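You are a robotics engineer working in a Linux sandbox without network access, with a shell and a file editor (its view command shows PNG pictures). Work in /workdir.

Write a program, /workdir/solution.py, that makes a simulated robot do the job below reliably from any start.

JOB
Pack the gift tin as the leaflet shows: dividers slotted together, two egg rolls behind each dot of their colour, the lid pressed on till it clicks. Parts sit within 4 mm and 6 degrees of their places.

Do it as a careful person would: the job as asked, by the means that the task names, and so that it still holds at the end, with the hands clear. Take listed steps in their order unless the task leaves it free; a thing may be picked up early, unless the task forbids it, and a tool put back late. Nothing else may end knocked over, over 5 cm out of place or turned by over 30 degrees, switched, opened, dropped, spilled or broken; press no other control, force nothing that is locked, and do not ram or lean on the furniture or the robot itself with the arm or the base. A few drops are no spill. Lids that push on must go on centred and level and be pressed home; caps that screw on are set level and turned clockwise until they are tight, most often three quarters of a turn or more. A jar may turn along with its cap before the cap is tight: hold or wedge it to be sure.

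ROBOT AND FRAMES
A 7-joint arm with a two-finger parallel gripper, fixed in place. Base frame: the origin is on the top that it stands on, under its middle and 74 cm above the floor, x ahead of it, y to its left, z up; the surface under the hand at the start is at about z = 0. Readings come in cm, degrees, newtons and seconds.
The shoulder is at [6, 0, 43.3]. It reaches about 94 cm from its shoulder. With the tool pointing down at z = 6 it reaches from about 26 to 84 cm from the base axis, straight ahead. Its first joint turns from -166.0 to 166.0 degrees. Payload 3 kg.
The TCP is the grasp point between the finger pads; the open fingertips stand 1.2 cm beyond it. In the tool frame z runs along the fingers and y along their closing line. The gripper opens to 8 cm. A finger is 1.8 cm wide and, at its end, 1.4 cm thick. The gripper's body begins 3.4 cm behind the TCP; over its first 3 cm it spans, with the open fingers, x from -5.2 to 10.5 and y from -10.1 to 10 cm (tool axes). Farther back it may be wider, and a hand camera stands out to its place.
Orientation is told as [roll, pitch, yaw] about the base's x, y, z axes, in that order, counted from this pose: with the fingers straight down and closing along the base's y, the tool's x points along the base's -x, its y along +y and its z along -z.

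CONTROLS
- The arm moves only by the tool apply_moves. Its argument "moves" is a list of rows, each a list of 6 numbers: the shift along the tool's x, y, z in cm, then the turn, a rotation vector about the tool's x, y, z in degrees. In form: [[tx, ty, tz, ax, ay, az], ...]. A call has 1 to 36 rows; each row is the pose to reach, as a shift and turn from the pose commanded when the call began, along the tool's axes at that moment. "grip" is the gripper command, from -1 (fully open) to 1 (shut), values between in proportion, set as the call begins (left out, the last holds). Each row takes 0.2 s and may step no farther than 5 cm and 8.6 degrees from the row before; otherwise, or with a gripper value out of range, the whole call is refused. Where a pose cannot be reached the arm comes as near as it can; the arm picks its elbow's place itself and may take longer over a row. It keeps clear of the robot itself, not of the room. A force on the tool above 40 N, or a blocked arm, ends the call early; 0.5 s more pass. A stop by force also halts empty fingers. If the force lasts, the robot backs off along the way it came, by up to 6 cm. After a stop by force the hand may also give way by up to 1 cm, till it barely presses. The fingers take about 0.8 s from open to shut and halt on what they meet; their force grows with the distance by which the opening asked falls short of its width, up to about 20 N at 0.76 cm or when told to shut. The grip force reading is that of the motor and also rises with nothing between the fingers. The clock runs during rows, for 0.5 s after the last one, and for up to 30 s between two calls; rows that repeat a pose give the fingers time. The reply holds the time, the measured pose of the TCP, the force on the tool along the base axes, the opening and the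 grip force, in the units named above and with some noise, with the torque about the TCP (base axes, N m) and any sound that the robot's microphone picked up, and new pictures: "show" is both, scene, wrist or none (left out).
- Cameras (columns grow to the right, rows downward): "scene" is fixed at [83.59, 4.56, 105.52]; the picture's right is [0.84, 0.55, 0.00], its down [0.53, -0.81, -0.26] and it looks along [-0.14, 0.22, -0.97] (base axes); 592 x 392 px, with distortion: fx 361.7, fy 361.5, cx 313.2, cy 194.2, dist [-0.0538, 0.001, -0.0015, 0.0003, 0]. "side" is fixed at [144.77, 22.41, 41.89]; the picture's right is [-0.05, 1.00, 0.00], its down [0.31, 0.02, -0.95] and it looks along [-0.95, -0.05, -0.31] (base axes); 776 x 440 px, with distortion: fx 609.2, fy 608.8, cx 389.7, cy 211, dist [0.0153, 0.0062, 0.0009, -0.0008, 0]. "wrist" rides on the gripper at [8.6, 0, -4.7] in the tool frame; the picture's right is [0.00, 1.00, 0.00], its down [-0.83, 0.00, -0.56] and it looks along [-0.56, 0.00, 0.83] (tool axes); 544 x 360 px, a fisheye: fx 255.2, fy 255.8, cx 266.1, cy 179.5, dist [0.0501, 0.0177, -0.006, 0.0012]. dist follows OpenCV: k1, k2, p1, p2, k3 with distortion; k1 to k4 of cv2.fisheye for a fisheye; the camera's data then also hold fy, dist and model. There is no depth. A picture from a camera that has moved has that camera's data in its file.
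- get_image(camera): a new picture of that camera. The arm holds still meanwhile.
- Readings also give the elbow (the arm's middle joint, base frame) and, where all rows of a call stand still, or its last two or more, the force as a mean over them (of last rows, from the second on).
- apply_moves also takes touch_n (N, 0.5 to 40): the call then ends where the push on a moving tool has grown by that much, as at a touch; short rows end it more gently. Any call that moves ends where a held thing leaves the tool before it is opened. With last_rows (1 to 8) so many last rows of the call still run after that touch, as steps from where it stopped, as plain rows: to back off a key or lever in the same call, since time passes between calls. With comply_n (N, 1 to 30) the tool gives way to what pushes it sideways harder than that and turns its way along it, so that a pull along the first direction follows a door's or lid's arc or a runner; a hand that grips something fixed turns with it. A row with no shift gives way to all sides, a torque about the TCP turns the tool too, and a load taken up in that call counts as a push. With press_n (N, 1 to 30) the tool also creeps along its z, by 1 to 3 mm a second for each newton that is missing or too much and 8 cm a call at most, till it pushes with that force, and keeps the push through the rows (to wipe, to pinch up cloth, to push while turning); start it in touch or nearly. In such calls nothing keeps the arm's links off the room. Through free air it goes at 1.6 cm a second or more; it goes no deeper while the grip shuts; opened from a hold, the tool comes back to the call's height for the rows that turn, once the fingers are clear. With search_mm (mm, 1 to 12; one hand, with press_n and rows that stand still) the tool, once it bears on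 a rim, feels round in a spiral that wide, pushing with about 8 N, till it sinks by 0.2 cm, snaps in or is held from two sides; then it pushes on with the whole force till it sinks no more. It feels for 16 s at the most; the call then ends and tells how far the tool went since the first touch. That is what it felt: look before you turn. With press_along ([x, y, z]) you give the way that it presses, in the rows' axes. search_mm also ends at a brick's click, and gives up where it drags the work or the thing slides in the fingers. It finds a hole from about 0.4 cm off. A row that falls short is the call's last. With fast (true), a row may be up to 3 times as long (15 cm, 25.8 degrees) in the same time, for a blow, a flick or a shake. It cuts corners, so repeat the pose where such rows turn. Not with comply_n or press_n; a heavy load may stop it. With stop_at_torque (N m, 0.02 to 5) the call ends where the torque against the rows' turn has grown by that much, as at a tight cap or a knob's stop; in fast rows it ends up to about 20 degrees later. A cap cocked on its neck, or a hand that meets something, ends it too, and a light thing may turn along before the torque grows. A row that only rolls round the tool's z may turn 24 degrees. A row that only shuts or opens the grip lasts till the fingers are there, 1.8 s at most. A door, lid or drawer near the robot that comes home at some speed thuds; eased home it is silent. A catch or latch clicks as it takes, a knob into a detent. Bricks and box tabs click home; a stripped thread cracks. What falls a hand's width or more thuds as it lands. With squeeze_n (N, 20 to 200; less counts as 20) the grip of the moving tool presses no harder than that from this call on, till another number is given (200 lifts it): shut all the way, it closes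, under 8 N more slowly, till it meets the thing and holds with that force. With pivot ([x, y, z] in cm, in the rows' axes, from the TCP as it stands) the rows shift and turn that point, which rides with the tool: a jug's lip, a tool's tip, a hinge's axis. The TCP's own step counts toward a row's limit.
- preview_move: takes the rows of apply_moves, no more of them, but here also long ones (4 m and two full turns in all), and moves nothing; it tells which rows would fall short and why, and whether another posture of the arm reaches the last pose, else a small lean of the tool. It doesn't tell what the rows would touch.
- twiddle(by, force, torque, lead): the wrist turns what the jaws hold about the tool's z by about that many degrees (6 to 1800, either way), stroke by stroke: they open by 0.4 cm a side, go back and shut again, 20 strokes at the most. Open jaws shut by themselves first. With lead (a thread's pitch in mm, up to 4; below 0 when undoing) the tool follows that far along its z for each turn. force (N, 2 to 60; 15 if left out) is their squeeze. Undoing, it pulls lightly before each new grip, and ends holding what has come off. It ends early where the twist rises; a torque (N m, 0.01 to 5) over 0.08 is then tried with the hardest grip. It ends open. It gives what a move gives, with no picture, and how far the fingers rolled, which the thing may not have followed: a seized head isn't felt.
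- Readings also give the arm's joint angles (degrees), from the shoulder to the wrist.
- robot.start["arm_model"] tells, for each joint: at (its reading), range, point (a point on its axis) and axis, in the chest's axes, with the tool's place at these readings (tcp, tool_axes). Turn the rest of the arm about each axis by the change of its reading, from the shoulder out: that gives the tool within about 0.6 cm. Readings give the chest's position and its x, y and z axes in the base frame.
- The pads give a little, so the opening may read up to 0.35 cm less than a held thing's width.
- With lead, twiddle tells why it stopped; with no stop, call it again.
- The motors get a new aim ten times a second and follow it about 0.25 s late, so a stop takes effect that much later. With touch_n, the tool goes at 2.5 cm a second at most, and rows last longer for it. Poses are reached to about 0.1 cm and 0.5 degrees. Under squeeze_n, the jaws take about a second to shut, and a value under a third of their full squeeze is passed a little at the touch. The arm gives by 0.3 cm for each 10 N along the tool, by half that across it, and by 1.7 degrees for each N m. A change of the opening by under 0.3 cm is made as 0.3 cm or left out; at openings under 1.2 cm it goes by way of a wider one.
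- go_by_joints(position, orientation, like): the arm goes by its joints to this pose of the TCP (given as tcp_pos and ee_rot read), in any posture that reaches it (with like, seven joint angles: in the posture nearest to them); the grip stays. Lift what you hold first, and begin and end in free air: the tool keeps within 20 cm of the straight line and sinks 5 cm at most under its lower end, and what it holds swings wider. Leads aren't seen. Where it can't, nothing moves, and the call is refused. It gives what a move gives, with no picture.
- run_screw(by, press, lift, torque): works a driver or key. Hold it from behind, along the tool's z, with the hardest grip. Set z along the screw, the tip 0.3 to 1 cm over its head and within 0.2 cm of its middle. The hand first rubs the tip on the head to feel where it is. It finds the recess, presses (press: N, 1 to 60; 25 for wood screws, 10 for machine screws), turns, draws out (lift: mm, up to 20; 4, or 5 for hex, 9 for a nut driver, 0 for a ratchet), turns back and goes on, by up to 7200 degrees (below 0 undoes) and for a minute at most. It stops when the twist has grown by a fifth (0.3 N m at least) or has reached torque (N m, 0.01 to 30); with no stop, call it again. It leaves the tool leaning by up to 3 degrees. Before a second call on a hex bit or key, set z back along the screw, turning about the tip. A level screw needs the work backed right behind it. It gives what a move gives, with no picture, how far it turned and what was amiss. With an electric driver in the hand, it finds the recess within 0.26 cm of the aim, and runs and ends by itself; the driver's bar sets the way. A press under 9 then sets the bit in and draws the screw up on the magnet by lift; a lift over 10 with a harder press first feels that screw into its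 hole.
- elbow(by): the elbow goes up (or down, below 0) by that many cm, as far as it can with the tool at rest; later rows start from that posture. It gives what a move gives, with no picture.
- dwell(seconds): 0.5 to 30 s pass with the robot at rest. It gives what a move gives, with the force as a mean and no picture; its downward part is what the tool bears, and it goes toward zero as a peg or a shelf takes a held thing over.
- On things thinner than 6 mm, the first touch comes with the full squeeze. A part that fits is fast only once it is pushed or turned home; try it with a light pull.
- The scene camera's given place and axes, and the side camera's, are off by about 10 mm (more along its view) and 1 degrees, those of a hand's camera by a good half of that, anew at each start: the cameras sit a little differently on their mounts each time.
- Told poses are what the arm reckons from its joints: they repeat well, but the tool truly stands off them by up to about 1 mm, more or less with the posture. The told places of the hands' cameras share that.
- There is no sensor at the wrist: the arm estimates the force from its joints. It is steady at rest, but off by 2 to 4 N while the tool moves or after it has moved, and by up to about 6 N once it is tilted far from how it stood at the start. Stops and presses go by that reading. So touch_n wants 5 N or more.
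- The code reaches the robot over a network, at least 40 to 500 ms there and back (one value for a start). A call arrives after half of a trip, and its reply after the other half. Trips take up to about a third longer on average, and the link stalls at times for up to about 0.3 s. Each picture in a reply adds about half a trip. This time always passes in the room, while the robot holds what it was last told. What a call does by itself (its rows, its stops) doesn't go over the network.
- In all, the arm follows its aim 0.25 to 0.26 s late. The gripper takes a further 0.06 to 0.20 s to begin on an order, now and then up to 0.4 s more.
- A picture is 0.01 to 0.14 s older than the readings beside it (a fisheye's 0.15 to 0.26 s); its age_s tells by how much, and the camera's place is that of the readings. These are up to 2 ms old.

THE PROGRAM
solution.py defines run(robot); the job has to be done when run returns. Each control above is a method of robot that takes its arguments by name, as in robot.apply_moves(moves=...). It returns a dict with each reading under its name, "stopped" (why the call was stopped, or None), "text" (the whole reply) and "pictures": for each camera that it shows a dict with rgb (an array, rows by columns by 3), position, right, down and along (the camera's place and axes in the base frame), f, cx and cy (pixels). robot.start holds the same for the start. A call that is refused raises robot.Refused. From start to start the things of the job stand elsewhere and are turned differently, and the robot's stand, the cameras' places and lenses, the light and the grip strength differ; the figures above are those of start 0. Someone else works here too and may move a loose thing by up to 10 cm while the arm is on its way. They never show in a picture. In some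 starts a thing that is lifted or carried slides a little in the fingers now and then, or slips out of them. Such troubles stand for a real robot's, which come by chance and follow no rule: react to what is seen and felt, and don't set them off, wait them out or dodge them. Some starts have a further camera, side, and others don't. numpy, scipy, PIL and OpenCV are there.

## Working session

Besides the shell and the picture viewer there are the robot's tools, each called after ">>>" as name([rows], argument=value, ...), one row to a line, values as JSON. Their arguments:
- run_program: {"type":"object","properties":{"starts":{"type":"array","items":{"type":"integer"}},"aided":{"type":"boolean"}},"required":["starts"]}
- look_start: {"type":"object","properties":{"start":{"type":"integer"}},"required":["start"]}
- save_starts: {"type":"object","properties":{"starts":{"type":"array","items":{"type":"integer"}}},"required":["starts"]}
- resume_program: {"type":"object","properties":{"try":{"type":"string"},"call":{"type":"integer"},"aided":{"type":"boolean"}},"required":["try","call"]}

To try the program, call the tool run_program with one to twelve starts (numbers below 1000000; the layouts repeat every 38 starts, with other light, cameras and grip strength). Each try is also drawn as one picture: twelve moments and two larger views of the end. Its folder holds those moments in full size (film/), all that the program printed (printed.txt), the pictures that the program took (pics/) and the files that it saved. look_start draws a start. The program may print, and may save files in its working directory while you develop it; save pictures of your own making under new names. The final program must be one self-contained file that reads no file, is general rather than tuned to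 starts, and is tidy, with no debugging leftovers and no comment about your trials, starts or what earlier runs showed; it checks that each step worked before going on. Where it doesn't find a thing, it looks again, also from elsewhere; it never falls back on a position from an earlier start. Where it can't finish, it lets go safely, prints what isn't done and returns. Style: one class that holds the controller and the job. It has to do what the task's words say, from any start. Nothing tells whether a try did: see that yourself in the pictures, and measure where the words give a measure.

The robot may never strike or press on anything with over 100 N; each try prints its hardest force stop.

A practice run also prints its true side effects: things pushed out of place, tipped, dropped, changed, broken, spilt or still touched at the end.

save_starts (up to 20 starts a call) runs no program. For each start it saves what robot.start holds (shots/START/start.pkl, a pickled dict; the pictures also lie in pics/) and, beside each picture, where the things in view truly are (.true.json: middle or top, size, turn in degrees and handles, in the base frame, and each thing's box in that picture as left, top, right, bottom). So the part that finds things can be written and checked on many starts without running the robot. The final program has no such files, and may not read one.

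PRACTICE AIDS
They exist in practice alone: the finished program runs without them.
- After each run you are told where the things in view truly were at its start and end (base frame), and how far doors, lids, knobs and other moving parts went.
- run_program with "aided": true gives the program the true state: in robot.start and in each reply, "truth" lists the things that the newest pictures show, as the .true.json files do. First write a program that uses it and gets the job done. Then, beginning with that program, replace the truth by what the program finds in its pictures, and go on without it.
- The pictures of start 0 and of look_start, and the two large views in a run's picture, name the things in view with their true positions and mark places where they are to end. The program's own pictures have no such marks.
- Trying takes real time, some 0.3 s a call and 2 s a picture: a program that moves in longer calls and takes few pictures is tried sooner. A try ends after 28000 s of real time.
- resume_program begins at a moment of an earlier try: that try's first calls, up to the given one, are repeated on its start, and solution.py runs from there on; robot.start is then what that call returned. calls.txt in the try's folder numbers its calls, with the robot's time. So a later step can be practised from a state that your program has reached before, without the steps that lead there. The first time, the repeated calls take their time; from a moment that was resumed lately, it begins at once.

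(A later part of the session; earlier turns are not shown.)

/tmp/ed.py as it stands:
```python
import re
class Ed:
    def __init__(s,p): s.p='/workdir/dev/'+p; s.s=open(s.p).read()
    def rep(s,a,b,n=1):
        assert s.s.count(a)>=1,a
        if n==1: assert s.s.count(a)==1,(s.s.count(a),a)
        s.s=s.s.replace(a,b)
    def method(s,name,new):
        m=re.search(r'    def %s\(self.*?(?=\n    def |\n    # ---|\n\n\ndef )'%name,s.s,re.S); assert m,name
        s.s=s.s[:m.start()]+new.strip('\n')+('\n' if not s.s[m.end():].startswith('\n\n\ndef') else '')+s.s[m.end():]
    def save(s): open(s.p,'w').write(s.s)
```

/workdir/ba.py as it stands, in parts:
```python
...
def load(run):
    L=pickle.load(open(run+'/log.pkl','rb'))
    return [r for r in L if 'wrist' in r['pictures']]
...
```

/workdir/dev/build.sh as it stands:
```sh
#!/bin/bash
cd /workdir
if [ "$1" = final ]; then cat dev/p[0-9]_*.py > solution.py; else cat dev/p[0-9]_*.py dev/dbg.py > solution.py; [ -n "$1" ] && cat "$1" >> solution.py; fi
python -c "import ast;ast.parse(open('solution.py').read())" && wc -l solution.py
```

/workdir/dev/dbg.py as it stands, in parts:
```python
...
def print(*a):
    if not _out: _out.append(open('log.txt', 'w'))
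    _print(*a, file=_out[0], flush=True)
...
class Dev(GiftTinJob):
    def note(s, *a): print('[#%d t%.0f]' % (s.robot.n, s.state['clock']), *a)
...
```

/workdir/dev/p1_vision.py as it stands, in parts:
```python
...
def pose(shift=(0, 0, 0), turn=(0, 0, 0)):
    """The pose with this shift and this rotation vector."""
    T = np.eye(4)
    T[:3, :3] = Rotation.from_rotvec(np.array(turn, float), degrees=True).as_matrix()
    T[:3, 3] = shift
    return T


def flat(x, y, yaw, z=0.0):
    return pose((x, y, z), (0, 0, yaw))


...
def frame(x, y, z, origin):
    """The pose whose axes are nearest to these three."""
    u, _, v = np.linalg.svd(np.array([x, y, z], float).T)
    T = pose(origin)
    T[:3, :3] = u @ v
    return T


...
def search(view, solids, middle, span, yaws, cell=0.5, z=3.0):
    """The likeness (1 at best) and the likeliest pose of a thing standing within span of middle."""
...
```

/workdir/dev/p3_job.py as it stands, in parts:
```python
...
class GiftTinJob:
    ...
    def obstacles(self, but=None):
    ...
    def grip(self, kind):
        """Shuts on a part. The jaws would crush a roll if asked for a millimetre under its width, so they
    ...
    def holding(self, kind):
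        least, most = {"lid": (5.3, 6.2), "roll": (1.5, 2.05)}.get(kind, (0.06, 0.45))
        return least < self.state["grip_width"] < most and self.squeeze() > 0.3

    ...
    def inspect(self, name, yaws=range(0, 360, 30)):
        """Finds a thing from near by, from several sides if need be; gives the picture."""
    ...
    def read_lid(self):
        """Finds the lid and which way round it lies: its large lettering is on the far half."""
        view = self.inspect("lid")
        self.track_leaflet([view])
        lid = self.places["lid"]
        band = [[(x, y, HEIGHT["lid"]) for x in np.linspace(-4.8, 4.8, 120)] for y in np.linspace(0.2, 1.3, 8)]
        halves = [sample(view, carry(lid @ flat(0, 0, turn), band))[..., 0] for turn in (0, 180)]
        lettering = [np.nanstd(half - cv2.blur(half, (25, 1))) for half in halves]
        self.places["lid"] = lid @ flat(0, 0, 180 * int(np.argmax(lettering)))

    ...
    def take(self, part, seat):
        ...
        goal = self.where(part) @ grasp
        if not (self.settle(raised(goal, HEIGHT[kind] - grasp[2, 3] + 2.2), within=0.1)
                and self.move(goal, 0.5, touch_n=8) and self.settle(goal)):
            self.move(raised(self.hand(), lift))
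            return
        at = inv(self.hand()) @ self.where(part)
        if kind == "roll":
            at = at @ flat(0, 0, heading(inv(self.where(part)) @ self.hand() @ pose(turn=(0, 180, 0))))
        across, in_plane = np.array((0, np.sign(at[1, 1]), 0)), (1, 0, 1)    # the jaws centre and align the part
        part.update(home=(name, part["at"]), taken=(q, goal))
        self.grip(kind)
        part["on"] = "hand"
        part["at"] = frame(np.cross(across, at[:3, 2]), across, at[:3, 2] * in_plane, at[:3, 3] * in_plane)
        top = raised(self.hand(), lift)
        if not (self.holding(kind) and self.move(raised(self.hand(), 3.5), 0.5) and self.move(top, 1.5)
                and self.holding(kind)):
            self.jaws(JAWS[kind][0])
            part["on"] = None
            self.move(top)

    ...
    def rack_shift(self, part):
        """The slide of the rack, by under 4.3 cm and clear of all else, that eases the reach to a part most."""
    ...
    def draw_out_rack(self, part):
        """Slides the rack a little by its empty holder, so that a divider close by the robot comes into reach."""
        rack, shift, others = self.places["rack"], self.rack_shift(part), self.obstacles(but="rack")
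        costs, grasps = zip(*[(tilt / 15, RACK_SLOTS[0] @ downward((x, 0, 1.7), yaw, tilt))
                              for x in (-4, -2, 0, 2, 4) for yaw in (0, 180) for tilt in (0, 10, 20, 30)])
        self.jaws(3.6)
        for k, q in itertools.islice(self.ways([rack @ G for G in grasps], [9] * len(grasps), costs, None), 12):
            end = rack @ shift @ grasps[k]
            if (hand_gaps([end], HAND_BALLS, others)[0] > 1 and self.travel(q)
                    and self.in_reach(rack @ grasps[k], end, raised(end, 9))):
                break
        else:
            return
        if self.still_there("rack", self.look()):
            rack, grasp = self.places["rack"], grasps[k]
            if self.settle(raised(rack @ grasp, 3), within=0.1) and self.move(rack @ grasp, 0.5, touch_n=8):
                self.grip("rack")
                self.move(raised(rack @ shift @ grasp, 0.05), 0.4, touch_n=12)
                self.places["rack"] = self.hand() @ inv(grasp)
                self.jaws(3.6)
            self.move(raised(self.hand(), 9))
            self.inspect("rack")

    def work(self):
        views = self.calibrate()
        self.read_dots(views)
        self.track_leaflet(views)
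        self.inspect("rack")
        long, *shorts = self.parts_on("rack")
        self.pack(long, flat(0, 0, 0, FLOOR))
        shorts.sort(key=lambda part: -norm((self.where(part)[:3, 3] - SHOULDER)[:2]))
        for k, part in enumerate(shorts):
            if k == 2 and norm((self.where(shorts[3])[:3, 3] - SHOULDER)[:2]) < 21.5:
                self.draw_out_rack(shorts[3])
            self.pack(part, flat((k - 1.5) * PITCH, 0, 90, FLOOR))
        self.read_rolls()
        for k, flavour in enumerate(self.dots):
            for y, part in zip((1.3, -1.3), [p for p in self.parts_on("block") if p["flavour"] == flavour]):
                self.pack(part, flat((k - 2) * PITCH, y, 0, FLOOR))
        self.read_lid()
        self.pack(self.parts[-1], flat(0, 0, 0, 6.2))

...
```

```bash
cd /workdir; python - <<'EOF'
import pickle,numpy as np,glob,re
from scipy.spatial.transform import Rotation as Ro
np.set_printoptions(precision=2,suppress=True,linewidth=200)
for f in sorted(glob.glob('runs/0[23]*/trace.pkl')):
    T=pickle.load(open(f,'rb'))
    for i,r in enumerate(T):
        if r['args'].get('squeeze_n')==20 and r['grip_width']>5:
            R=Ro.from_euler('xyz',r['ee_rot'],degrees=True).as_matrix(); roll=np.degrees(np.arcsin(R[2,1]))
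            if abs(roll)>3 and '77' not in f:
                print(f,r['n'],round(roll),r['tcp_pos'][2])
                for s in T[i:i+5]:
                    t=[x for x in s['truth'] if 'lid' in x['name']]
                    print('    ',s['tcp_pos'],s['force'],s['grip_width'],s['gripper_force'],(s['stopped'] or '')[:50],t and (t[0]['centre'],t[0]['tilt']))
EOF
grep -n "hardest\|force" runs/033_start66/printed.txt; python - <<'EOF'
import pickle,numpy as np
for r in pickle.load(open('/workdir/runs/033_start66/trace.pkl','rb')):
    if r['stopped'] and 'as much as was asked' not in r['stopped']: print(r['n'],r['stopped'])
    if r['n']==584: print(r['text'])
EOF
```

```text
runs/033_start74/trace.pkl 521 -7 3.7
     [42.65, 53.48, 3.7] [-2.9, -1.7, 1.6] 6.02 16.3  ([42.6, 53.6, 2.2], 0)
     [42.65, 53.48, 3.7] [-2.9, -1.6, 1.7] 6.02 16.2  ([42.6, 53.6, 2.2], 0)
     [42.59, 53.45, 7.19] [-2.3, -0.3, 1.3] 6.02 16.1  ([42.6, 53.6, 5.7], 0)
     [42.7, 53.46, 15.22] [-1.6, -1.5, 1.9] 6.02 16.2  ([42.7, 53.6, 13.7], 0)
     [26.88, 37.03, 21.21] [-0.1, 0.9, 0.4] 6.02 15.7  ([26.7, 37.1, 19.7], 7)
188 the force on the tool passed its limit at 40 N (the readings are from after the stop); the commanded pose is now the measured one
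clock: 955.8
tcp_pos: [42.89, 26.97, 11.87]
ee_rot: [0.1, 0.1, 0.0]
force: [-0.9, -1.6, 1.4]
torque: [0.12, 0.04, -0.06]
grip_width: 0.0
gripper_force: 0.1
joint angles: [42.8, 25.2, -4.8, 142.8, 10.1, 12.3, 28.6]
elbow: [21.8, 13.7, 68.4]
joints allow a turn about the tool's z of: [130.0, -290.0]
chest position: [-0.0, 0.0, 43.28]
chest axes: [[1.0, 0.0, 0.0001], [0.0, 1.0, 0.0], [-0.0001, 0.0, 1.0]]
stops so far: 1, the hardest at 40 N
stopped in row 22: the force on the tool changed by as much as was asked; the commanded pose now lies on the row's line, as far along as the tool got
```

View /workdir/runs/033_start77/film.png

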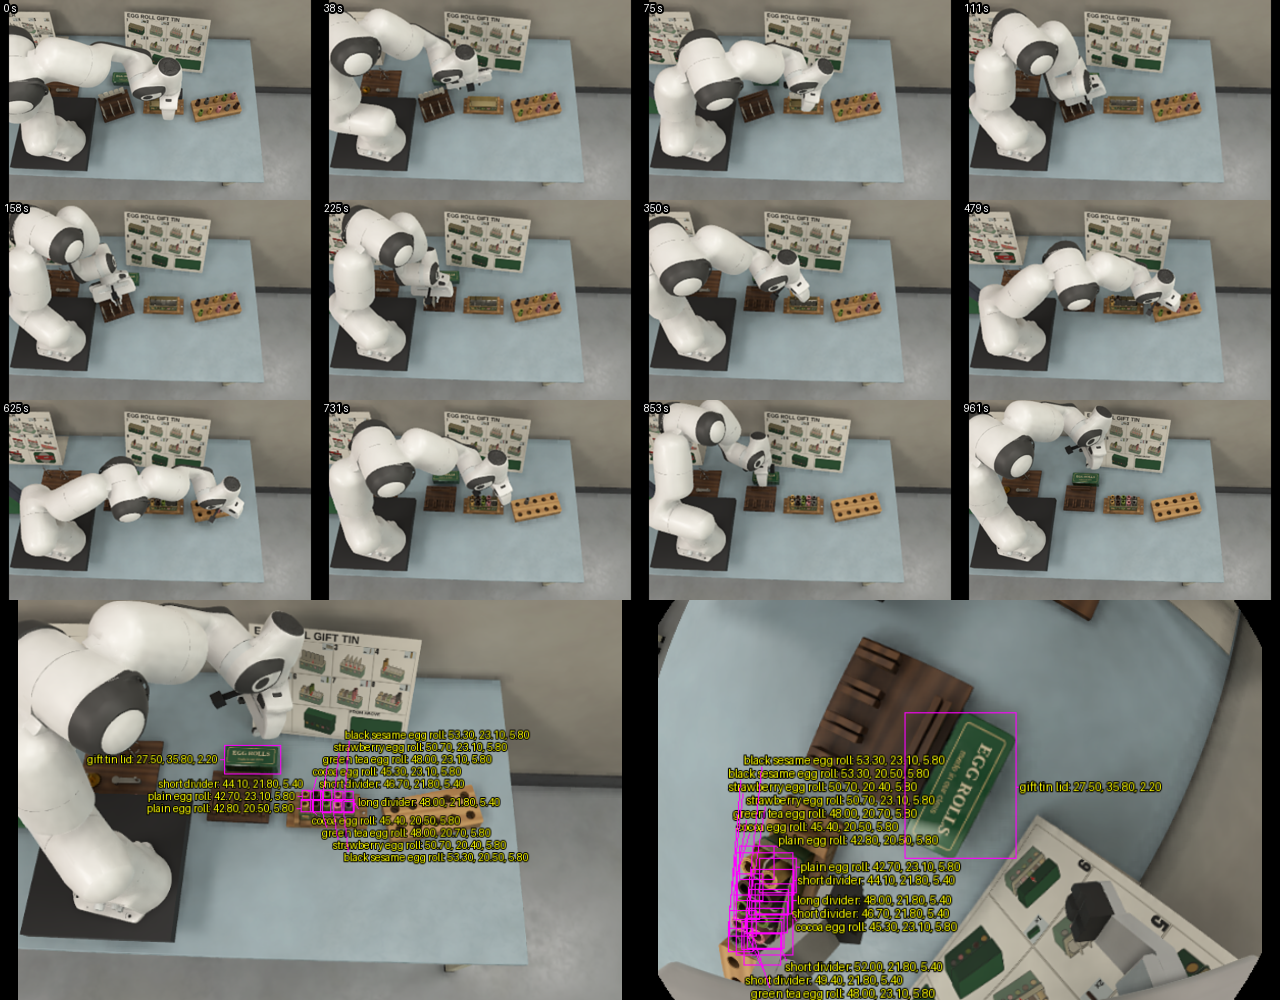

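```bash
cd /workdir; grep -nE "#1[5-9][0-9] " runs/033_start66/log.txt | cut -c1-200; python - <<'EOF'
import pickle,numpy as np
for r in pickle.load(open('/workdir/runs/033_start66/trace.pkl','rb')):
    if 178<=r['n']<=194: print(r['n'],r['name'][:5],r['tcp_pos'],r['ee_rot'],r['force'],r['grip_width'],np.round(r['joint angles']),np.round(r['args'].get('like',0)),(r['stopped'] or '')[:50])
EOF
```

```text
45:  #150 REFUSED go_by_joints it found no way there; nothing [-41.  27.  99. 167. -52.  61.   8.] [-43.  48.  95. 168. -65.  75.  13.]
46:  #151 REFUSED go_by_joints it found no way there; nothing [-41.  27.  99. 167. -52.  61.   8.] [-42.  37.  97. 168. -58.  68.  10.]
47:  #154 preview: would fall short: row 1 (row 1: the arm would meet the robot's body; short by 0.7 cm and 0.0 degrees; another posture of the arm reaches the last pose)
48:  #156 preview: would fall short: row 1 (row 1: the arm would meet the robot's body; short by 0.4 cm and 0.0 degrees; another posture of the arm reaches the last pose)
49:  #159 preview: would fall short: row 1, 2 (row 1: joint 3 at its end (1 is at the shoulder); short by 3.9 cm and 0.0 degrees; another posture of the arm reaches the last pose)
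50:  #160 REFUSED go_by_joints it found no way there; nothing [ -51.  -17.   96.  163. -131.  -23.   76.] [-41.  59.  90. 167. -71.  89.  19.]
51:  #161 REFUSED go_by_joints it found no way there; nothing [ -51.  -17.   96.  163. -131.  -23.   76.] [ -46.   21.   93.  165. -101.   33.   48.]
52:  #162 REFUSED go_by_joints it found no way there; nothing [ -51.  -17.   96.  163. -131.  -23.   76.] [ -48.    2.   94.  164. -116.    5.   62.]
53:  #163 REFUSED go_by_joints it found no way there; nothing [ -51.  -17.   96.  163. -131.  -23.   76.] [ -50.   -8.   95.  163. -123.   -9.   69.]
54:  #166 preview: would fall short: row 1 (row 1: the arm would meet the robot's body; short by 0.7 cm and 0.0 degrees; another posture of the arm reaches the last pose)
55:  #170 REFUSED go_by_joints it found no way there; nothing [ -30.   74.  104.  143.  -65.  105. -167.] [ -48.   75.   89.  170.  -82.   94. -161.]
56:  #172 REFUSED go_by_joints it found no way there; nothing [ -39.   74.   96.  156.  -73.   99. -164.] [ -48.   75.   89.  170.  -82.   94. -161.]
57:  #175 preview: would fall short: row 1 (row 1: the arm would meet the robot's body; short by 0.9 cm and 0.0 degrees; another posture of the arm reaches the last pose)
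58:[#178 t313] track rack  True [0.85] [ 0.06  0.28 -0.02  0.    0.    0.31]
59:  #187 apply t328 [-1.22  0.01 -6.68  0.    0.   -0.  ] p[17.75 17.75 14.11] F[ 0.2 -1.5 -0.9] w0.12/44.0   OUT OF REACH
60:[#187 t328] taken hand w 0.12 44.0 tilt -10 [-1.63 -0.    7.7 ] [163.  32. -69. 174.  81.  29.  90.]
61:  #188 go_by t331 [108.  20. -32. 167.  89.  16.  20.] p[19.29 18.5  11.05] F[ 2.7 -0.4  3.8] w0.12/44.4 the force on the tool passed its limit at 40 N (the readings are from after the stop); the  
62:  #188 posture differs [ 87.  24. -23. 158.  44.  24.  13.] [108.  20. -32. 167.  89.  16.  20.]
63:[#193 t339] track tin  True [0.67] [-0.12  0.01 -0.2  -0.08  0.02  0.17]
64:[#193 t339] in_hand [0.23] [ 0.  0.  0.  0. -0.  0.] | before true-belief [-0.04 -0.21  0.01] dyaw -0.3 tilt 1(0.3) | after true-belief [-0.04 -0.21  0.01] dyaw -0.3 tilt 1(0.3)
178 apply [17.67, 17.4, 19.28] [0.0, -9.9, -78.4] [0.0, -0.1, -1.0] 1.8 [ 30.  12.  42. 156. 150. -27.  -2.] 0 
179 apply [17.8, 17.78, 11.2] [-0.2, -9.9, -78.4] [1.1, -1.6, -1.5] 1.8 [ 59.  25.  19. 157. 124. -14.  31.] 0 
180 apply [17.76, 17.7, 8.98] [0.1, -9.9, -78.0] [1.3, -1.9, -0.6] 1.8 [116.  30. -27. 165.  98.  11.  71.] 0 
181 apply [17.74, 17.81, 8.99] [0.1, -9.9, -78.0] [1.5, -2.1, -0.7] 1.8 [116.  30. -27. 164.  97.  11.  71.] 0 
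182 apply [17.85, 17.76, 8.87] [0.1, -9.9, -78.0] [0.3, -1.9, -0.6] 1.8 [116.  30. -27. 164.  98.  11.  70.] 0 
183 apply [17.77, 17.72, 8.96] [0.1, -9.9, -78.0] [0.1, -1.7, -0.9] 1.8 [116.  30. -27. 164.  98.  11.  71.] 0 
184 apply [17.75, 17.71, 8.96] [0.0, -9.9, -77.9] [-0.5, -2.1, -0.7] 0.12 [116.  30. -27. 165.  98.  11.  71.] 0 
185 apply [17.76, 17.72, 8.96] [0.0, -9.9, -77.9] [-0.6, -2.0, -0.6] 0.12 [116.  30. -27. 165.  98.  11.  71.] 0 
186 apply [17.75, 17.75, 12.47] [0.1, -10.0, -78.0] [0.3, -2.0, -1.5] 0.12 [122.  17. -35. 173.  72.   8.  93.] 0 
187 apply [17.75, 17.75, 14.11] [0.1, -10.1, -77.8] [0.2, -1.5, -0.9] 0.12 [163.  32. -69. 174.  81.  29.  90.] 0 
188 go_by [19.29, 18.5, 11.05] [-5.9, 3.2, -32.7] [2.7, -0.4, 3.8] 0.12 [108.  20. -32. 167.  89.  16.  20.] [ 87.  24. -23. 158.  44.  24.  13.] the force on the tool passed its limit at 40 N (th
189 go_by [23.93, 25.04, 16.02] [-5.9, 3.3, -32.7] [0.6, 0.0, -2.1] 0.12 [138.  20. -70. 163.  58.  28.  44.] [140.  22. -71. 163.  61.  30.  43.] 
190 go_by [46.77, 25.18, 25.28] [0.2, -10.0, -89.9] [0.3, -0.4, -1.0] 0.12 [111.  33. -75. 136.  33.  46. 100.] [111.  33. -76. 136.  34.  47. 100.] 
191 go_by [46.72, 25.17, 20.35] [0.3, -10.0, -89.8] [0.2, -0.7, -0.8] 0.12 [102.  36. -64. 136.  39.  41.  98.] [103.  37. -65. 135.  40.  42.  97.] 
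193 apply [46.73, 25.16, 20.35] [0.3, -9.9, -89.7] [0.5, -1.2, -0.9] 0.12 [102.  36. -64. 136.  39.  41.  98.] 0 
194 apply [46.63, 25.17, 18.59] [0.3, -10.0, -89.7] [-0.1, -0.5, -1.0] 0.12 [100.  38. -61. 135.  41.  39.  97.] 0 
```

```bash
cd /workdir; python - <<'EOF'
import re,glob,numpy as np
for f in sorted(glob.glob('runs/02[6-9]*/log.txt')+glob.glob('runs/03[13]*/log.txt')):
    t=open(f).read(); P=[np.array(m.split(),float) for m in re.findall(r'TAKE short None \[(.*?)\]',t)]
    if len(P)<4: continue
    d=[np.hypot(p[0]-6,p[1]) for p in P]
    if min(d)>29 and 'DRAW' not in t: continue
    seg=t.split('TAKE short'); last=[s.split('TAKE roll')[0] for s in seg[1:]]
    m=re.search(r'DRAW OUT \[(.*?)\]',t); d0=np.hypot(*(np.array(m.group(1).split(),float)-(6,0))) if m else 0
    dr=re.search(r'DRAWN \[(.*?)\]',t)
    print(f[5:-8],'before %.1f'%d0,np.round(d[-2:],1),P[-1][:2].round(),'prev',[s.count('preview:') for s in last[-2:]],'ref',[s.count('REFUSED') for s in last[-2:]],'oor',t.count('OUT OF'),dr and np.array(dr.group(1).split(),float)[[0,1,5]].round(1),re.findall(r'tilt (-?\d+) \[.*?\] (\[.*?\])',last[-1])[:1])
EOF
grep -A8 "DRAW OUT" runs/033_start77/log.txt | cut -c1-200; grep "spot" runs/033_start77/log.txt | cut -c1-200
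```

```text
026_start30 before 14.9 [21.8 20.1] [21. 14.] prev [0, 0] ref [0, 1] oor 0 [  2.3   2.1 -22. ] [('36', '[-55.  56.  86. 162. -59.  86.  34.]')]
026_start31 before 18.3 [19.6 18.3] [18. 14.] prev [0, 0] ref [0, 1] oor 0 [0. 0. 0.] [('36', '[-57.  26.  98. 168. -36.  62.  20.]')]
026_start5 before 18.6 [25.7 22.1] [28.  5.] prev [0, 0] ref [0, 0] oor 0 [ 2.6 -2.8 21.7] [('48', '[ -9.   4.   4. 162.  32.  59.  10.]')]
027_start30 before 14.8 [21.8 20.1] [21. 14.] prev [0, 0] ref [0, 0] oor 0 [  2.3   2.1 -22.4] [('36', '[-54.  55.  86. 162. -58.  84.  34.]')]
027_start31 before 18.3 [19.6 18.3] [18. 14.] prev [0, 0] ref [0, 1] oor 0 [0. 0. 0.] [('36', '[-57.  27.  97. 168. -37.  62.  21.]')]
028_start37 before 0.0 [26.8 24.1] [19. 20.] prev [0, 0] ref [0, 0] oor 0 None [('48', '[ 69.  12.   0. 152. -19.  64.  -7.]')]
028_start6 before 0.0 [29.3 26.3] [24. 19.] prev [0, 0] ref [0, 0] oor 0 None [('48', '[ 67.  13.  -6. 149. -21.  63. -10.]')]
028_start8 before 16.8 [19.6 16.7] [20. 10.] prev [0, 0] ref [0, 2] oor 0 [0. 0. 0.] [('42', '[-14. -16.  71. 172.   0.  53. -22.]')]
029_start12 before 18.6 [23.7 21.5] [20. 16.] prev [0, 0] ref [0, 2] oor 0 [ -1.2   3.8 -10.9] [('30', '[-58.  20. 106. 168. -39.  55.   9.]')]
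029_start24 before 16.9 [23.5 21.7] [19. 17.] prev [0, 0] ref [0, 0] oor 0 [  0.2   4.2 -22.1] [('65', '[ 67.  22.  -4. 142.  -9.  80.  -4.]')]
029_start26 before 0.0 [30.7 27. ] [23. 21.] prev [0, 0] ref [0, 0] oor 0 None [('30', '[ 53.  -3.   6. 165. -34.  43. -21.]')]
029_start29 before 13.7 [20.8 18.9] [25. -2.] prev [0, 0] ref [0, 0] oor 0 [  1.3   3.7 -21.6] [('48', '[-21.   4.  22. 162. -13.  62.  -2.]')]
031_start39 before 20.4 [27.3 24.5] [21. 19.] prev [0, 0] ref [0, 0] oor 0 [  2.9   0.2 -21.2] [('55', '[ 69.  17.  -2. 147. -19.  70.  -7.]')]
033_start61 before 19.9 [20.8 19.9] [19. 15.] prev [0, 0] ref [0, 0] oor 0 [-0.  0.  0.] [('65', '[ 54.  21.  -3. 145.  -3.  79.  -2.]')]
033_start63 before 21.3 [28.2 26.9] [19. 23.] prev [0, 0] ref [0, 0] oor 0 [  0.4   4.2 -21.6] [('30', '[ 71.   4.  -8. 159.  -7.  47.  -5.]')]
033_start66 before 0.0 [25.2 22.2] [17. 19.] prev [0, 6] ref [0, 13] oor 1 None [('-10', '[163.  32. -69. 174.  81.  29.  90.]')]
033_start68 before 14.8 [20.6 18.2] [21. 11.] prev [0, 0] ref [0, 2] oor 0 [  2.9  -0.8 -21.2] [('36', '[-72.  20. 106. 170. -37.  60.  10.]')]
033_start70 before 0.0 [29.1 25.9] [23. 20.] prev [0, 0] ref [0, 0] oor 0 None [('30', '[ 34.  -3.  25. 165. -24.  45. -17.]')]
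033_start71 before 0.0 [27.6 23.9] [22. 18.] prev [0, 0] ref [0, 11] oor 0 None [('-0', '[  87.   14.  -50.  156. -145.  -18. -103.]')]
033_start72 before 19.2 [23.3 22.1] [28.  2.] prev [0, 0] ref [0, 0] oor 0 [  0.8   0.3 -21.8] [('48', '[  6.   8.   2. 155.  -7.  65.  -2.]')]
033_start77 before 20.3 [27.8 25.4] [19. 22.] prev [0, 0] ref [0, 0] oor 0 [  1.9   3.2 -21.8] [('42', '[ 69.   6.  -1. 155. -16.  60.  -8.]')]
033_start79 before 0.0 [28.3 26.8] [26. 18.] prev [0, 0] ref [0, 0] oor 0 None [('30', '[ 37.   4.   7. 159. -10.  47.  -5.]')]
033_start81 before 18.8 [25.9 22.3] [28.  5.] prev [0, 0] ref [0, 0] oor 0 [ 2.6 -2.9 22. ] [('48', '[ -6.   4.   0. 162.  32.  59.  10.]')]
[#111 t189] DRAW OUT [18.76 15.85]
[#116 t196] track rack  True [0.84] [ 0.03  0.07 -0.    0.    0.    0.16]
[#125 t212] track rack anew True [0.93] [ 0.04  0.04 -0.07  0.06 -0.2   0.15]
[#125 t212] DRAWN [  1.88   3.25  -0.07   0.     0.   -21.75] [18.9 21.9]
[#125 t212] TAKE short None [23.1  21.86  1.19]
[#129 t221] track rack  True [0.98] [-0.03 -0.04  0.01  0.    0.   -0.24]
[#139 t235] taken hand w 0.15 19.9 tilt 30 [0.03 0.   6.15] [ 46.   4.  12. 160. -23.  45. -11.]
[#143 t239] track tin  True [0.62] [ 0.02  0.05 -0.01 -0.09 -0.05  0.03]
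[#143 t239] in_hand [0.44] [-0.   -0.01 -0.    0.09  0.01 -0.39] | before true-belief [ 0.03  0.03 -0.1 ] dyaw -0.0 tilt 0(0.3) | after true-belief [ 0.03  0.04 -0.1 ] dyaw 0.4 tilt 0(0.2)
[#1 t0] spot radial {'block': [74.0, 21.0, 15.0], 'rack': [24.0, 18.0, 19.0]} 8s
[#4 t12] spot radial {'block': [74.0, 21.0, 15.0], 'rack': [24.0, 18.0, 19.0], 'tin': [47.0, 21.0, 0.0]} 3s
[#4 t12] spot fisheye {'block': [74.0, 21.0, 15.0], 'rack': [24.0, 18.0, 19.0], 'tin': [47.0, 21.0, 0.0], 'leaflet': [48.0, 44.0, -4.0], 'lid': [28.0, 37.0, 0.0]} 4s
```

```bash
cd /workdir/dev; timeout 280 python slide.py "01*" "033*" | tr '|' '\n' | grep -E "long|gift|short" | cut -c1-140 | head -40; grep -n "left the tool" ../runs/0*/log.txt | grep -E "w0\.[01]" | cut -c1-200 | head -5
```

```text
019_start25 388 #131 short div go_by z20 d[-0.2  0.   0.1] w0.14/30.9 
033_start71 531 #30 long divi apply z18 d[-0.3 -0.   0.8] w0.16/29.5  
../runs/008_start11/log.txt:37:  #28 apply t61 [ 0.    0.01 -6.3  -0.    0.    0.  ] p[29.86 59.84 15.35] F[-1.9  1.7 -2.4] w0.00/8.5 stopped in row 3: the held thing left the tool; the commanded pose
```

```bash
cd /tmp; cat > e9.py <<'EOF'
from ed import Ed
e=Ed('p3_job.py')
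e.rep('''        across, in_plane = np.array((0, np.sign(at[1, 1]), 0)), (1, 0, 1)    # the jaws centre and align the part
        part.update(home=(name, part["at"]), taken=(q, goal))
        self.grip(kind)
        part["on"] = "hand"
        part["at"] = frame(np.cross(across, at[:3, 2]), across, at[:3, 2] * in_plane, at[:3, 3] * in_plane)
''','''        if abs(grasp[2, 1]) < 0.05:    # the jaws centre and align a part, unless they take it aslant
            across, in_plane = np.array((0, np.sign(at[1, 1]), 0)), (1, 0, 1)
            at = frame(np.cross(across, at[:3, 2]), across, at[:3, 2] * in_plane, at[:3, 3] * in_plane)
        self.grip(kind)
        part.update(home=(name, part["at"]), taken=(q, goal), on="hand", at=at)
''')
e.rep('"lid": (5.3, 6.2)','"lid": (5.3, 6.6)')
e.rep('''SHOULDER)[:2]) < 21.5:''','''SHOULDER)[:2]) < 25:''')
e.rep('''        rack, shift, others = self.places["rack"], self.rack_shift(part), self.obstacles(but="rack")
''','''        self.inspect("lid")
        rack, shift, others = self.places["rack"], self.rack_shift(part), self.obstacles(but="rack")
''')
e.save()
EOF
python e9.py; cd /workdir; cat > /tmp/shift.py <<'EOF'
_take, _put = Dev.take, Dev.put
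RNG = np.random.default_rng(int(time.time()))
def shove(s, name):
    a = RNG.uniform(0, 2 * np.pi); d = RNG.uniform(5, 10); yaw = RNG.uniform(-25, 25)
    s.places[name] = pose((d * np.cos(a), d * np.sin(a), 0)) @ s.places[name] @ flat(0, 0, yaw); s.note('SHOVE', name, round(d), round(yaw))
def take(s, part, seat):
    s.count = getattr(s, 'count', 0) + 1
    if not part.get('shoved') and (s.count in (1, 4, 9, 12) or part['kind'] == 'lid'):
        part['shoved'] = True; shove(s, part['on'])
    return _take(s, part, seat)
Dev.take = take
EOF
dev/build.sh /tmp/shift.py
```

```text
1405 solution.py
```

>>> run_program(starts=[77,66,71,83], aided=true)

```text
start 77: the program ran to its end; ended at 106 s after 39 calls; force stops 0; side effects: none; picture: runs/034_start77/film.png
truly, at the start (base frame, cm): long divider middle [21.5, 26.0, 5.1], turned 22.0 degrees; short divider middle [18.7, 15.8, 5.1], turned 112.0 degrees; short divider middle [22.7, 17.4, 5.1], turned 112.0 degrees; short divider middle [26.6, 18.9, 5.1], turned 112.0 degrees; short divider middle [30.5, 20.4, 5.1], turned 112.0 degrees; plain egg roll middle [74.1, 24.1, 5.1], turned -77.0 degrees; plain egg roll middle [70.9, 17.8, 5.1], turned -30.0 degrees; cocoa egg roll middle [84.3, 21.0, 5.1], turned 17.0 degrees; cocoa egg roll middle [65.2, 22.0, 5.1], turned 64.0 degrees; green tea egg roll middle [66.4, 16.7, 5.1], turned 111.0 degrees; green tea egg roll middle [78.6, 25.2, 5.1], turned 158.0 degrees; strawberry egg roll middle [75.4, 18.8, 5.1], turned -155.0 degrees; strawberry egg roll middle [83.1, 26.2, 5.1], turned -108.0 degrees; black sesame egg roll middle [69.7, 23.1, 5.1], turned -61.0 degrees; black sesame egg roll middle [79.9, 19.9, 5.1], turned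 -14.0 degrees; gift tin lid middle [27.5, 36.1, 2.2], turned 0.0 degrees
truly, at the end (base frame, cm): long divider middle [21.5, 26.0, 5.1], turned 22.0 degrees; short divider middle [18.7, 15.8, 5.1], turned 112.0 degrees; short divider middle [22.7, 17.4, 5.1], turned 112.0 degrees; short divider middle [26.6, 18.9, 5.1], turned 112.0 degrees; short divider middle [30.5, 20.4, 5.1], turned 112.0 degrees; plain egg roll middle [74.1, 24.1, 5.1], turned -77.0 degrees; plain egg roll middle [70.9, 17.8, 5.1], turned -30.0 degrees; cocoa egg roll middle [84.3, 21.0, 5.1], turned 17.0 degrees; cocoa egg roll middle [65.2, 22.0, 5.1], turned 64.0 degrees; green tea egg roll middle [66.4, 16.7, 5.1], turned 111.0 degrees; green tea egg roll middle [78.6, 25.2, 5.1], turned 158.0 degrees; strawberry egg roll middle [75.4, 18.8, 5.1], turned -155.0 degrees; strawberry egg roll middle [83.1, 26.2, 5.1], turned -108.0 degrees; black sesame egg roll middle [69.7, 23.1, 5.1], turned -61.0 degrees; black sesame egg roll middle [79.9, 19.9, 5.1], turned -14.0 degrees; gift tin lid middle [27.5, 36.1, 2.2], turned 0.0 degrees

start 66: the program ran to its end; ended at 231 s after 108 calls; force stops 0; side effects: none; picture: runs/034_start66/film.png
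truly, at the start (base frame, cm): long divider middle [21.8, 28.8, 5.1], turned 12.0 degrees; short divider middle [17.4, 19.2, 5.1], turned 102.0 degrees; short divider middle [21.5, 20.0, 5.1], turned 102.0 degrees; short divider middle [25.6, 20.9, 5.1], turned 102.0 degrees; short divider middle [29.7, 21.7, 5.1], turned 102.0 degrees; plain egg roll middle [73.5, 33.8, 5.1], turned -110.0 degrees; plain egg roll middle [67.3, 30.4, 5.1], turned -63.0 degrees; cocoa egg roll middle [80.2, 25.6, 5.1], turned -16.0 degrees; cocoa egg roll middle [64.8, 37.0, 5.1], turned 31.0 degrees; green tea egg roll middle [63.0, 32.0, 5.1], turned 78.0 degrees; green tea egg roll middle [77.8, 32.2, 5.1], turned 125.0 degrees; strawberry egg roll middle [71.6, 28.8, 5.1], turned 172.0 degrees; strawberry egg roll middle [82.1, 30.6, 5.1], turned -141.0 degrees; black sesame egg roll middle [69.2, 35.4, 5.1], turned -94.0 degrees; black sesame egg roll middle [75.9, 27.2, 5.1], turned -47.0 degrees; gift tin lid middle [19.9, 43.6, 2.2], turned -15.0 degrees
truly, at the end (base frame, cm): long divider middle [43.0, 26.7, 5.4], turned 0.0 degrees; short divider middle [17.5, 19.0, 5.1], turned 102.0 degrees; short divider middle [21.6, 19.9, 5.1], turned 102.0 degrees; short divider middle [25.7, 20.7, 5.1], turned 102.0 degrees; short divider middle [39.0, 26.8, 5.4], turned 90.0 degrees; plain egg roll middle [73.5, 33.8, 5.1], turned -110.0 degrees; plain egg roll middle [67.3, 30.4, 5.1], turned -63.0 degrees; cocoa egg roll middle [80.2, 25.6, 5.1], turned -16.0 degrees; cocoa egg roll middle [64.8, 37.0, 5.1], turned 31.0 degrees; green tea egg roll middle [63.0, 32.0, 5.1], turned 78.0 degrees; green tea egg roll middle [77.8, 32.2, 5.1], turned 125.0 degrees; strawberry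 egg roll middle [71.6, 28.8, 5.1], turned 172.0 degrees; strawberry egg roll middle [82.1, 30.6, 5.1], turned -141.0 degrees; black sesame egg roll middle [69.2, 35.4, 5.1], turned -94.0 degrees; black sesame egg roll middle [75.9, 27.2, 5.1], turned -47.0 degrees; gift tin lid middle [19.9, 43.6, 2.2], turned -15.0 degrees

start 71: the program ran to its end; ended at 841 s after 543 calls; force stops 0; side effects: none; picture: runs/034_start71/film.png
truly, at the start (base frame, cm): long divider middle [25.6, 27.6, 5.1], turned 18.0 degrees; short divider middle [22.2, 17.6, 5.1], turned 108.0 degrees; short divider middle [26.2, 18.9, 5.1], turned 108.0 degrees; short divider middle [30.2, 20.2, 5.1], turned 108.0 degrees; short divider middle [34.2, 21.4, 5.1], turned 108.0 degrees; plain egg roll middle [65.9, 15.5, 5.1], turned -102.0 degrees; plain egg roll middle [60.3, 11.1, 5.1], turned -55.0 degrees; cocoa egg roll middle [73.8, 8.3, 5.1], turned -8.0 degrees; cocoa egg roll middle [56.9, 17.4, 5.1], turned 39.0 degrees; green tea egg roll middle [55.8, 12.1, 5.1], turned 86.0 degrees; green tea egg roll middle [70.4, 14.5, 5.1], turned 133.0 degrees; strawberry egg roll middle [64.8, 10.2, 5.1], turned -180.0 degrees; strawberry egg roll middle [74.9, 13.6, 5.1], turned -133.0 degrees; black sesame egg roll middle [61.4, 16.4, 5.1], turned -86.0 degrees; black sesame egg roll middle [69.3, 9.2, 5.1], turned -39.0 degrees; gift tin lid middle [24.6, 37.1, 2.2], turned -4.0 degrees
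truly, at the end (base frame, cm): long divider middle [53.1, 26.9, 5.4], turned 0.0 degrees; short divider middle [57.1, 26.9, 5.4], turned 90.0 degrees; short divider middle [54.4, 26.9, 5.4], turned 90.0 degrees; short divider middle [51.8, 26.9, 5.4], turned 90.0 degrees; short divider middle [49.1, 26.9, 5.4], turned 90.0 degrees; plain egg roll middle [47.8, 28.0, 5.8], turned -61.0 degrees; plain egg roll middle [47.7, 25.5, 5.8], turned -28.0 degrees; cocoa egg roll middle [50.5, 25.6, 5.8], turned -11.0 degrees; cocoa egg roll middle [50.4, 28.1, 5.8], turned 51.0 degrees; green tea egg roll middle [53.0, 25.4, 5.8], turned 113.0 degrees; green tea egg roll middle [53.0, 28.1, 5.8], turned 130.0 degrees; strawberry egg roll middle [55.7, 25.6, 5.8], turned -152.0 degrees; strawberry egg roll middle [55.7, 28.1, 5.8], turned -136.0 degrees; black sesame egg roll middle [58.3, 28.0, 5.8], turned -74.0 degrees; black sesame egg roll middle [58.3, 25.5, 5.8], turned -27.0 degrees; gift tin lid middle [24.6, 37.1, 2.2], turned -4.0 degrees

start 83: the program ran to its end; ended at 782 s after 559 calls; force stops 0; side effects: none; picture: runs/034_start83/film.png
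truly, at the start (base frame, cm): long divider middle [28.0, 33.2, 5.1], turned 5.0 degrees; short divider middle [22.5, 24.1, 5.1], turned 95.0 degrees; short divider middle [26.7, 24.5, 5.1], turned 95.0 degrees; short divider middle [30.9, 24.9, 5.1], turned 95.0 degrees; short divider middle [35.0, 25.3, 5.1], turned 95.0 degrees; plain egg roll middle [80.3, 19.1, 5.1], turned -120.0 degrees; plain egg roll middle [73.7, 16.7, 5.1], turned -73.0 degrees; cocoa egg roll middle [85.6, 9.8, 5.1], turned -26.0 degrees; cocoa egg roll middle [72.4, 23.7, 5.1], turned 21.0 degrees; green tea egg roll middle [69.7, 19.0, 5.1], turned 68.0 degrees; green tea egg roll middle [84.3, 16.8, 5.1], turned 115.0 degrees; strawberry egg roll middle [77.6, 14.4, 5.1], turned 162.0 degrees; strawberry egg roll middle [88.3, 14.5, 5.1], turned -151.0 degrees; black sesame egg roll middle [76.4, 21.4, 5.1], turned -104.0 degrees; black sesame egg roll middle [81.6, 12.1, 5.1], turned -57.0 degrees; gift tin lid middle [30.7, 48.3, 2.2], turned 20.0 degrees
truly, at the end (base frame, cm): long divider middle [53.1, 26.7, 5.4], turned 0.0 degrees; short divider middle [57.0, 26.7, 5.4], turned 91.0 degrees; short divider middle [54.4, 26.7, 5.4], turned 90.0 degrees; short divider middle [51.7, 26.7, 5.4], turned 90.0 degrees; short divider middle [49.0, 26.7, 5.4], turned 90.0 degrees; plain egg roll middle [47.6, 28.0, 5.8], turned -30.0 degrees; plain egg roll middle [47.7, 25.4, 5.8], turned -88.0 degrees; cocoa egg roll middle [50.3, 25.5, 5.8], turned -72.0 degrees; cocoa egg roll middle [50.4, 28.0, 5.8], turned 66.0 degrees; green tea egg roll middle [53.0, 25.5, 5.8], turned 52.0 degrees; green tea egg roll middle [53.0, 28.1, 5.8], turned 85.0 degrees; strawberry egg roll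 middle [55.7, 25.4, 5.8], turned -135.0 degrees; strawberry egg roll middle [55.6, 28.0, 5.8], turned 135.0 degrees; black sesame egg roll middle [58.4, 28.0, 5.8], turned -60.0 degrees; black sesame egg roll middle [58.4, 25.4, 5.8], turned 3.0 degrees; gift tin lid middle [53.0, 26.7, 8.4], turned 0.0 degrees
```

```bash
cd /workdir; for d in runs/034*; do echo "== $d"; grep -A7 -E "SHOVE" $d/log.txt | grep -vE "^--|preview|REFUSED|in_hand|track tin" | cut -c1-150 | head -24; grep -c -E "preview|REFUSED" $d/log.txt; grep "Not done" $d/log.txt | cut -c1-80; done
```

```text
== runs/034_start66
[#16 t51] SHOVE rack 9 -5
[#16 t51] TAKE long None [21.61 37.93  1.27]
[#20 t57] track rack  False [0.03, 0.22] [-0.  0.  0.  0.  0. -0.]
[#22 t62] track rack anew False [0.11] [-0.  0.  0.  0.  0. -0.]
[#24 t68] track rack anew True [0.87] [-0.36 -9.12 -0.04  0.    0.    5.  ]
[#24 t68] taken rack w 1.86 0.2 tilt -10 [ 0.  -8.5 -1.2] [  46.    5.   -0.  142.   10.   42. -143.]
[#24 t68] TAKE long None [21.62 28.71  1.23]
[#27 t75] track rack  True [0.83] [ 0.08 -0.02  0.03  0.    0.    0.04]
[#87 t173] SHOVE rack 9 1
[#87 t173] TAKE short None [17.93 25.61  1.31]
[#91 t179] track rack  False [0.03, 0.25] [-0.  0.  0.  0.  0.  0.]
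[#93 t183] track rack anew False [0.3] [-0.  0.  0.  0.  0.  0.]
[#95 t189] track rack anew False [0.08] [-0.  0.  0.  0.  0.  0.]
  #96 posture differs [ 83.  -3.  -7. 155.  -8.  53.  -8.] [ 71.  -3.   5. 155.  -7.  53.  -8.]
[#97 t196] track rack anew False [0.31] [-0.  0.  0.  0.  0.  0.]
  #98 posture differs [  74.    0.  -16.  147.    7.   42. -158.] [  61.    0.   -3.  147.    7.   42. -158.]
0
Not done, as the rack was not found. Still to be packed: short divider, short di
== runs/034_start71
[#16 t51] SHOVE rack 6 13
[#16 t51] TAKE long None [17.71 24.86  1.24]
  #18 posture differs [ 86.  -2. -24. 167.  16.  31.  16.] [ 73.  -2. -11. 168.  18.  31.  15.]
[#20 t56] track rack  True [0.05, 0.82] [  6.25  -1.4   -0.01   0.     0.   -12.99]
[#20 t56] taken rack w 1.77 0.1 tilt 18 [ 0.  -8.5 -1.2] [ 73.  -2. -11. 167.  18.  31.  15.]
[#20 t56] TAKE long None [25.55 27.66  1.23]
[#23 t60] track rack  True [0.86] [-0.02  0.02  0.02  0.    0.   -0.07]
[#30 t72] taken hand w 0.16 29.5 tilt 18 [0.01 0.   6.23] [ 66.   6. -13. 156.  20.  35.  16.]
[#80 t153] SHOVE rack 7 -13
[#80 t153] TAKE short None [22.83 20.34  1.29]
[#85 t161] track rack  True [0.01, 0.44] [   5.79    5.61   -0.06   -0.     -0.   -166.65]
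[#85 t161] taken rack w 1.8 0.1 tilt 48 [-0.   2.1 -1.2] [ 72.  13.  -6. 150. -23.  63. -11.]
[#85 t161] TAKE short None [24.08 25.57  1.22]
  #86 posture differs [ 75.   3. -15. 160. -28.  35. -23.] [ 67.   3.  -8. 160. -29.  35. -22.]
[#88 t166] track rack  True [0.24, 0.89] [   0.01    6.96    0.03   -0.     -0.   -179.85]
[#88 t166] taken rack w 1.8 0.0 tilt 22 [-0.   2.1 -1.2] [ 67.   3.  -8. 160. -29.  35. -22.]
[#198 t348] SHOVE block 9 -14
[#198 t348] TAKE roll plain [62.78 23.7   0.81]
[#202 t354] track block  True [0.03, 0.85] [-6.87  6.03  0.01  0.    0.   13.64]
[#202 t354] taken block w 3.4 0.0 tilt 0 [ 0.   2.7 -0.8] [ 21.  32.   1. 112.  -1.  36.  19.]
[#202 t354] TAKE roll plain [65.77 15.51  0.81]
[#205 t360] track block  True [0.71] [-0.01  0.02 -0.01  0.    0.   -0.02]
[#213 t372] grip 2.20/0.0 1.93/1.0 1.92/0.4 1.92/1.1 1.92/0.5
[#221 t382] taken hand w 1.92 1.0 tilt 0 [0.02 0.   7.03] [ 17.  32.  -3. 112.   2.  36.  25.]
0
Not done, as there is no way to reach a lid. Still to be packed: lid.
== runs/034_start77
[#18 t51] SHOVE rack 9 -5
[#18 t51] TAKE long None [21.41 35.43  1.24]
[#22 t56] track rack  False [0.03, 0.2] [ 0.  0.  0.  0.  0. -0.]
[#24 t60] track rack anew False [0.12] [ 0.  0.  0.  0.  0. -0.]
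  #25 posture differs [  52.    3.   -9.  144.   11.   41. -146.] [  39.    3.    4.  144.   10.   41. -145.]
[#26 t67] track rack anew False [0.19] [ 0.  0.  0.  0.  0. -0.]
[#28 t73] track rack anew False [0.13] [ 0.  0.  0.  0.  0. -0.]
  #29 posture differs [  50.    3.   -7.  144.   11.   41. -146.] [  35.    3.    8.  144.   10.   41. -145.]
0
Not done, as the rack was not found. Still to be packed: long divider, short div
== runs/034_start83
[#17 t46] SHOVE rack 6 13
[#17 t46] TAKE long None [20.07 30.79  1.22]
[#21 t50] track rack  True [0.07, 0.75] [  6.37  -0.07  -0.     0.     0.   -13.03]
[#21 t50] taken rack w 1.76 0.0 tilt 18 [ 0.  -8.5 -1.2] [ 50.   5.  12. 158.  22.  32.  24.]
[#21 t50] TAKE long None [28.02 33.14  1.21]
[#24 t53] track rack  True [0.73] [-0.02  0.   -0.01  0.    0.   -0.1 ]
[#32 t65] taken hand w 0.16 40.1 tilt -0 [-0.04  0.    6.21] [ 60.   8.  -3. 156.   1.  15.  50.]
[#81 t134] SHOVE rack 7 -13
[#81 t134] TAKE short None [23.51 24.98  1.23]
[#85 t139] track rack  True [0.13, 0.44] [   5.81    7.17   -0.03   -0.     -0.   -166.7 ]
[#85 t139] taken rack w 1.79 0.0 tilt 22 [-0.   2.1 -1.2] [ 53.   4.   5. 159. -15.  38. -11.]
[#85 t139] TAKE short None [26.09 31.38  1.2 ]
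[#88 t143] track rack  True [0.22, 0.87] [  -0.04    6.93   -0.03   -0.     -0.   -179.92]
[#88 t143] taken rack w 1.79 0.1 tilt 12 [-0.   2.1 -1.2] [ 52.   8.   6. 154. -17.  29. -22.]
[#88 t143] TAKE short None [30.95 24.87  1.18]
[#183 t279] SHOVE block 9 -14
[#183 t279] TAKE roll plain [77.29 27.18  0.8 ]
[#187 t285] track block  True [0.02, 0.85] [-8.45  3.61  0.    0.    0.   13.58]
[#187 t285] taken block w 3.39 0.0 tilt -0 [ 0.   2.7 -0.8] [22. 57. -2. 67.  2. 56. 48.]
[#187 t285] TAKE roll plain [80.39 19.12  0.81]
[#190 t288] track block  True [0.69] [ 0.   -0.04 -0.02  0.    0.    0.02]
[#197 t297] grip 2.21/0.0 2.21/0.1 2.21/0.1 1.92/1.2
[#202 t303] taken hand w 1.92 0.1 tilt 0 [-0.02  0.    7.02] [16. 58. -3. 65.  3. 57. 43.]
[#258 t370] SHOVE block 7 -8
0
```

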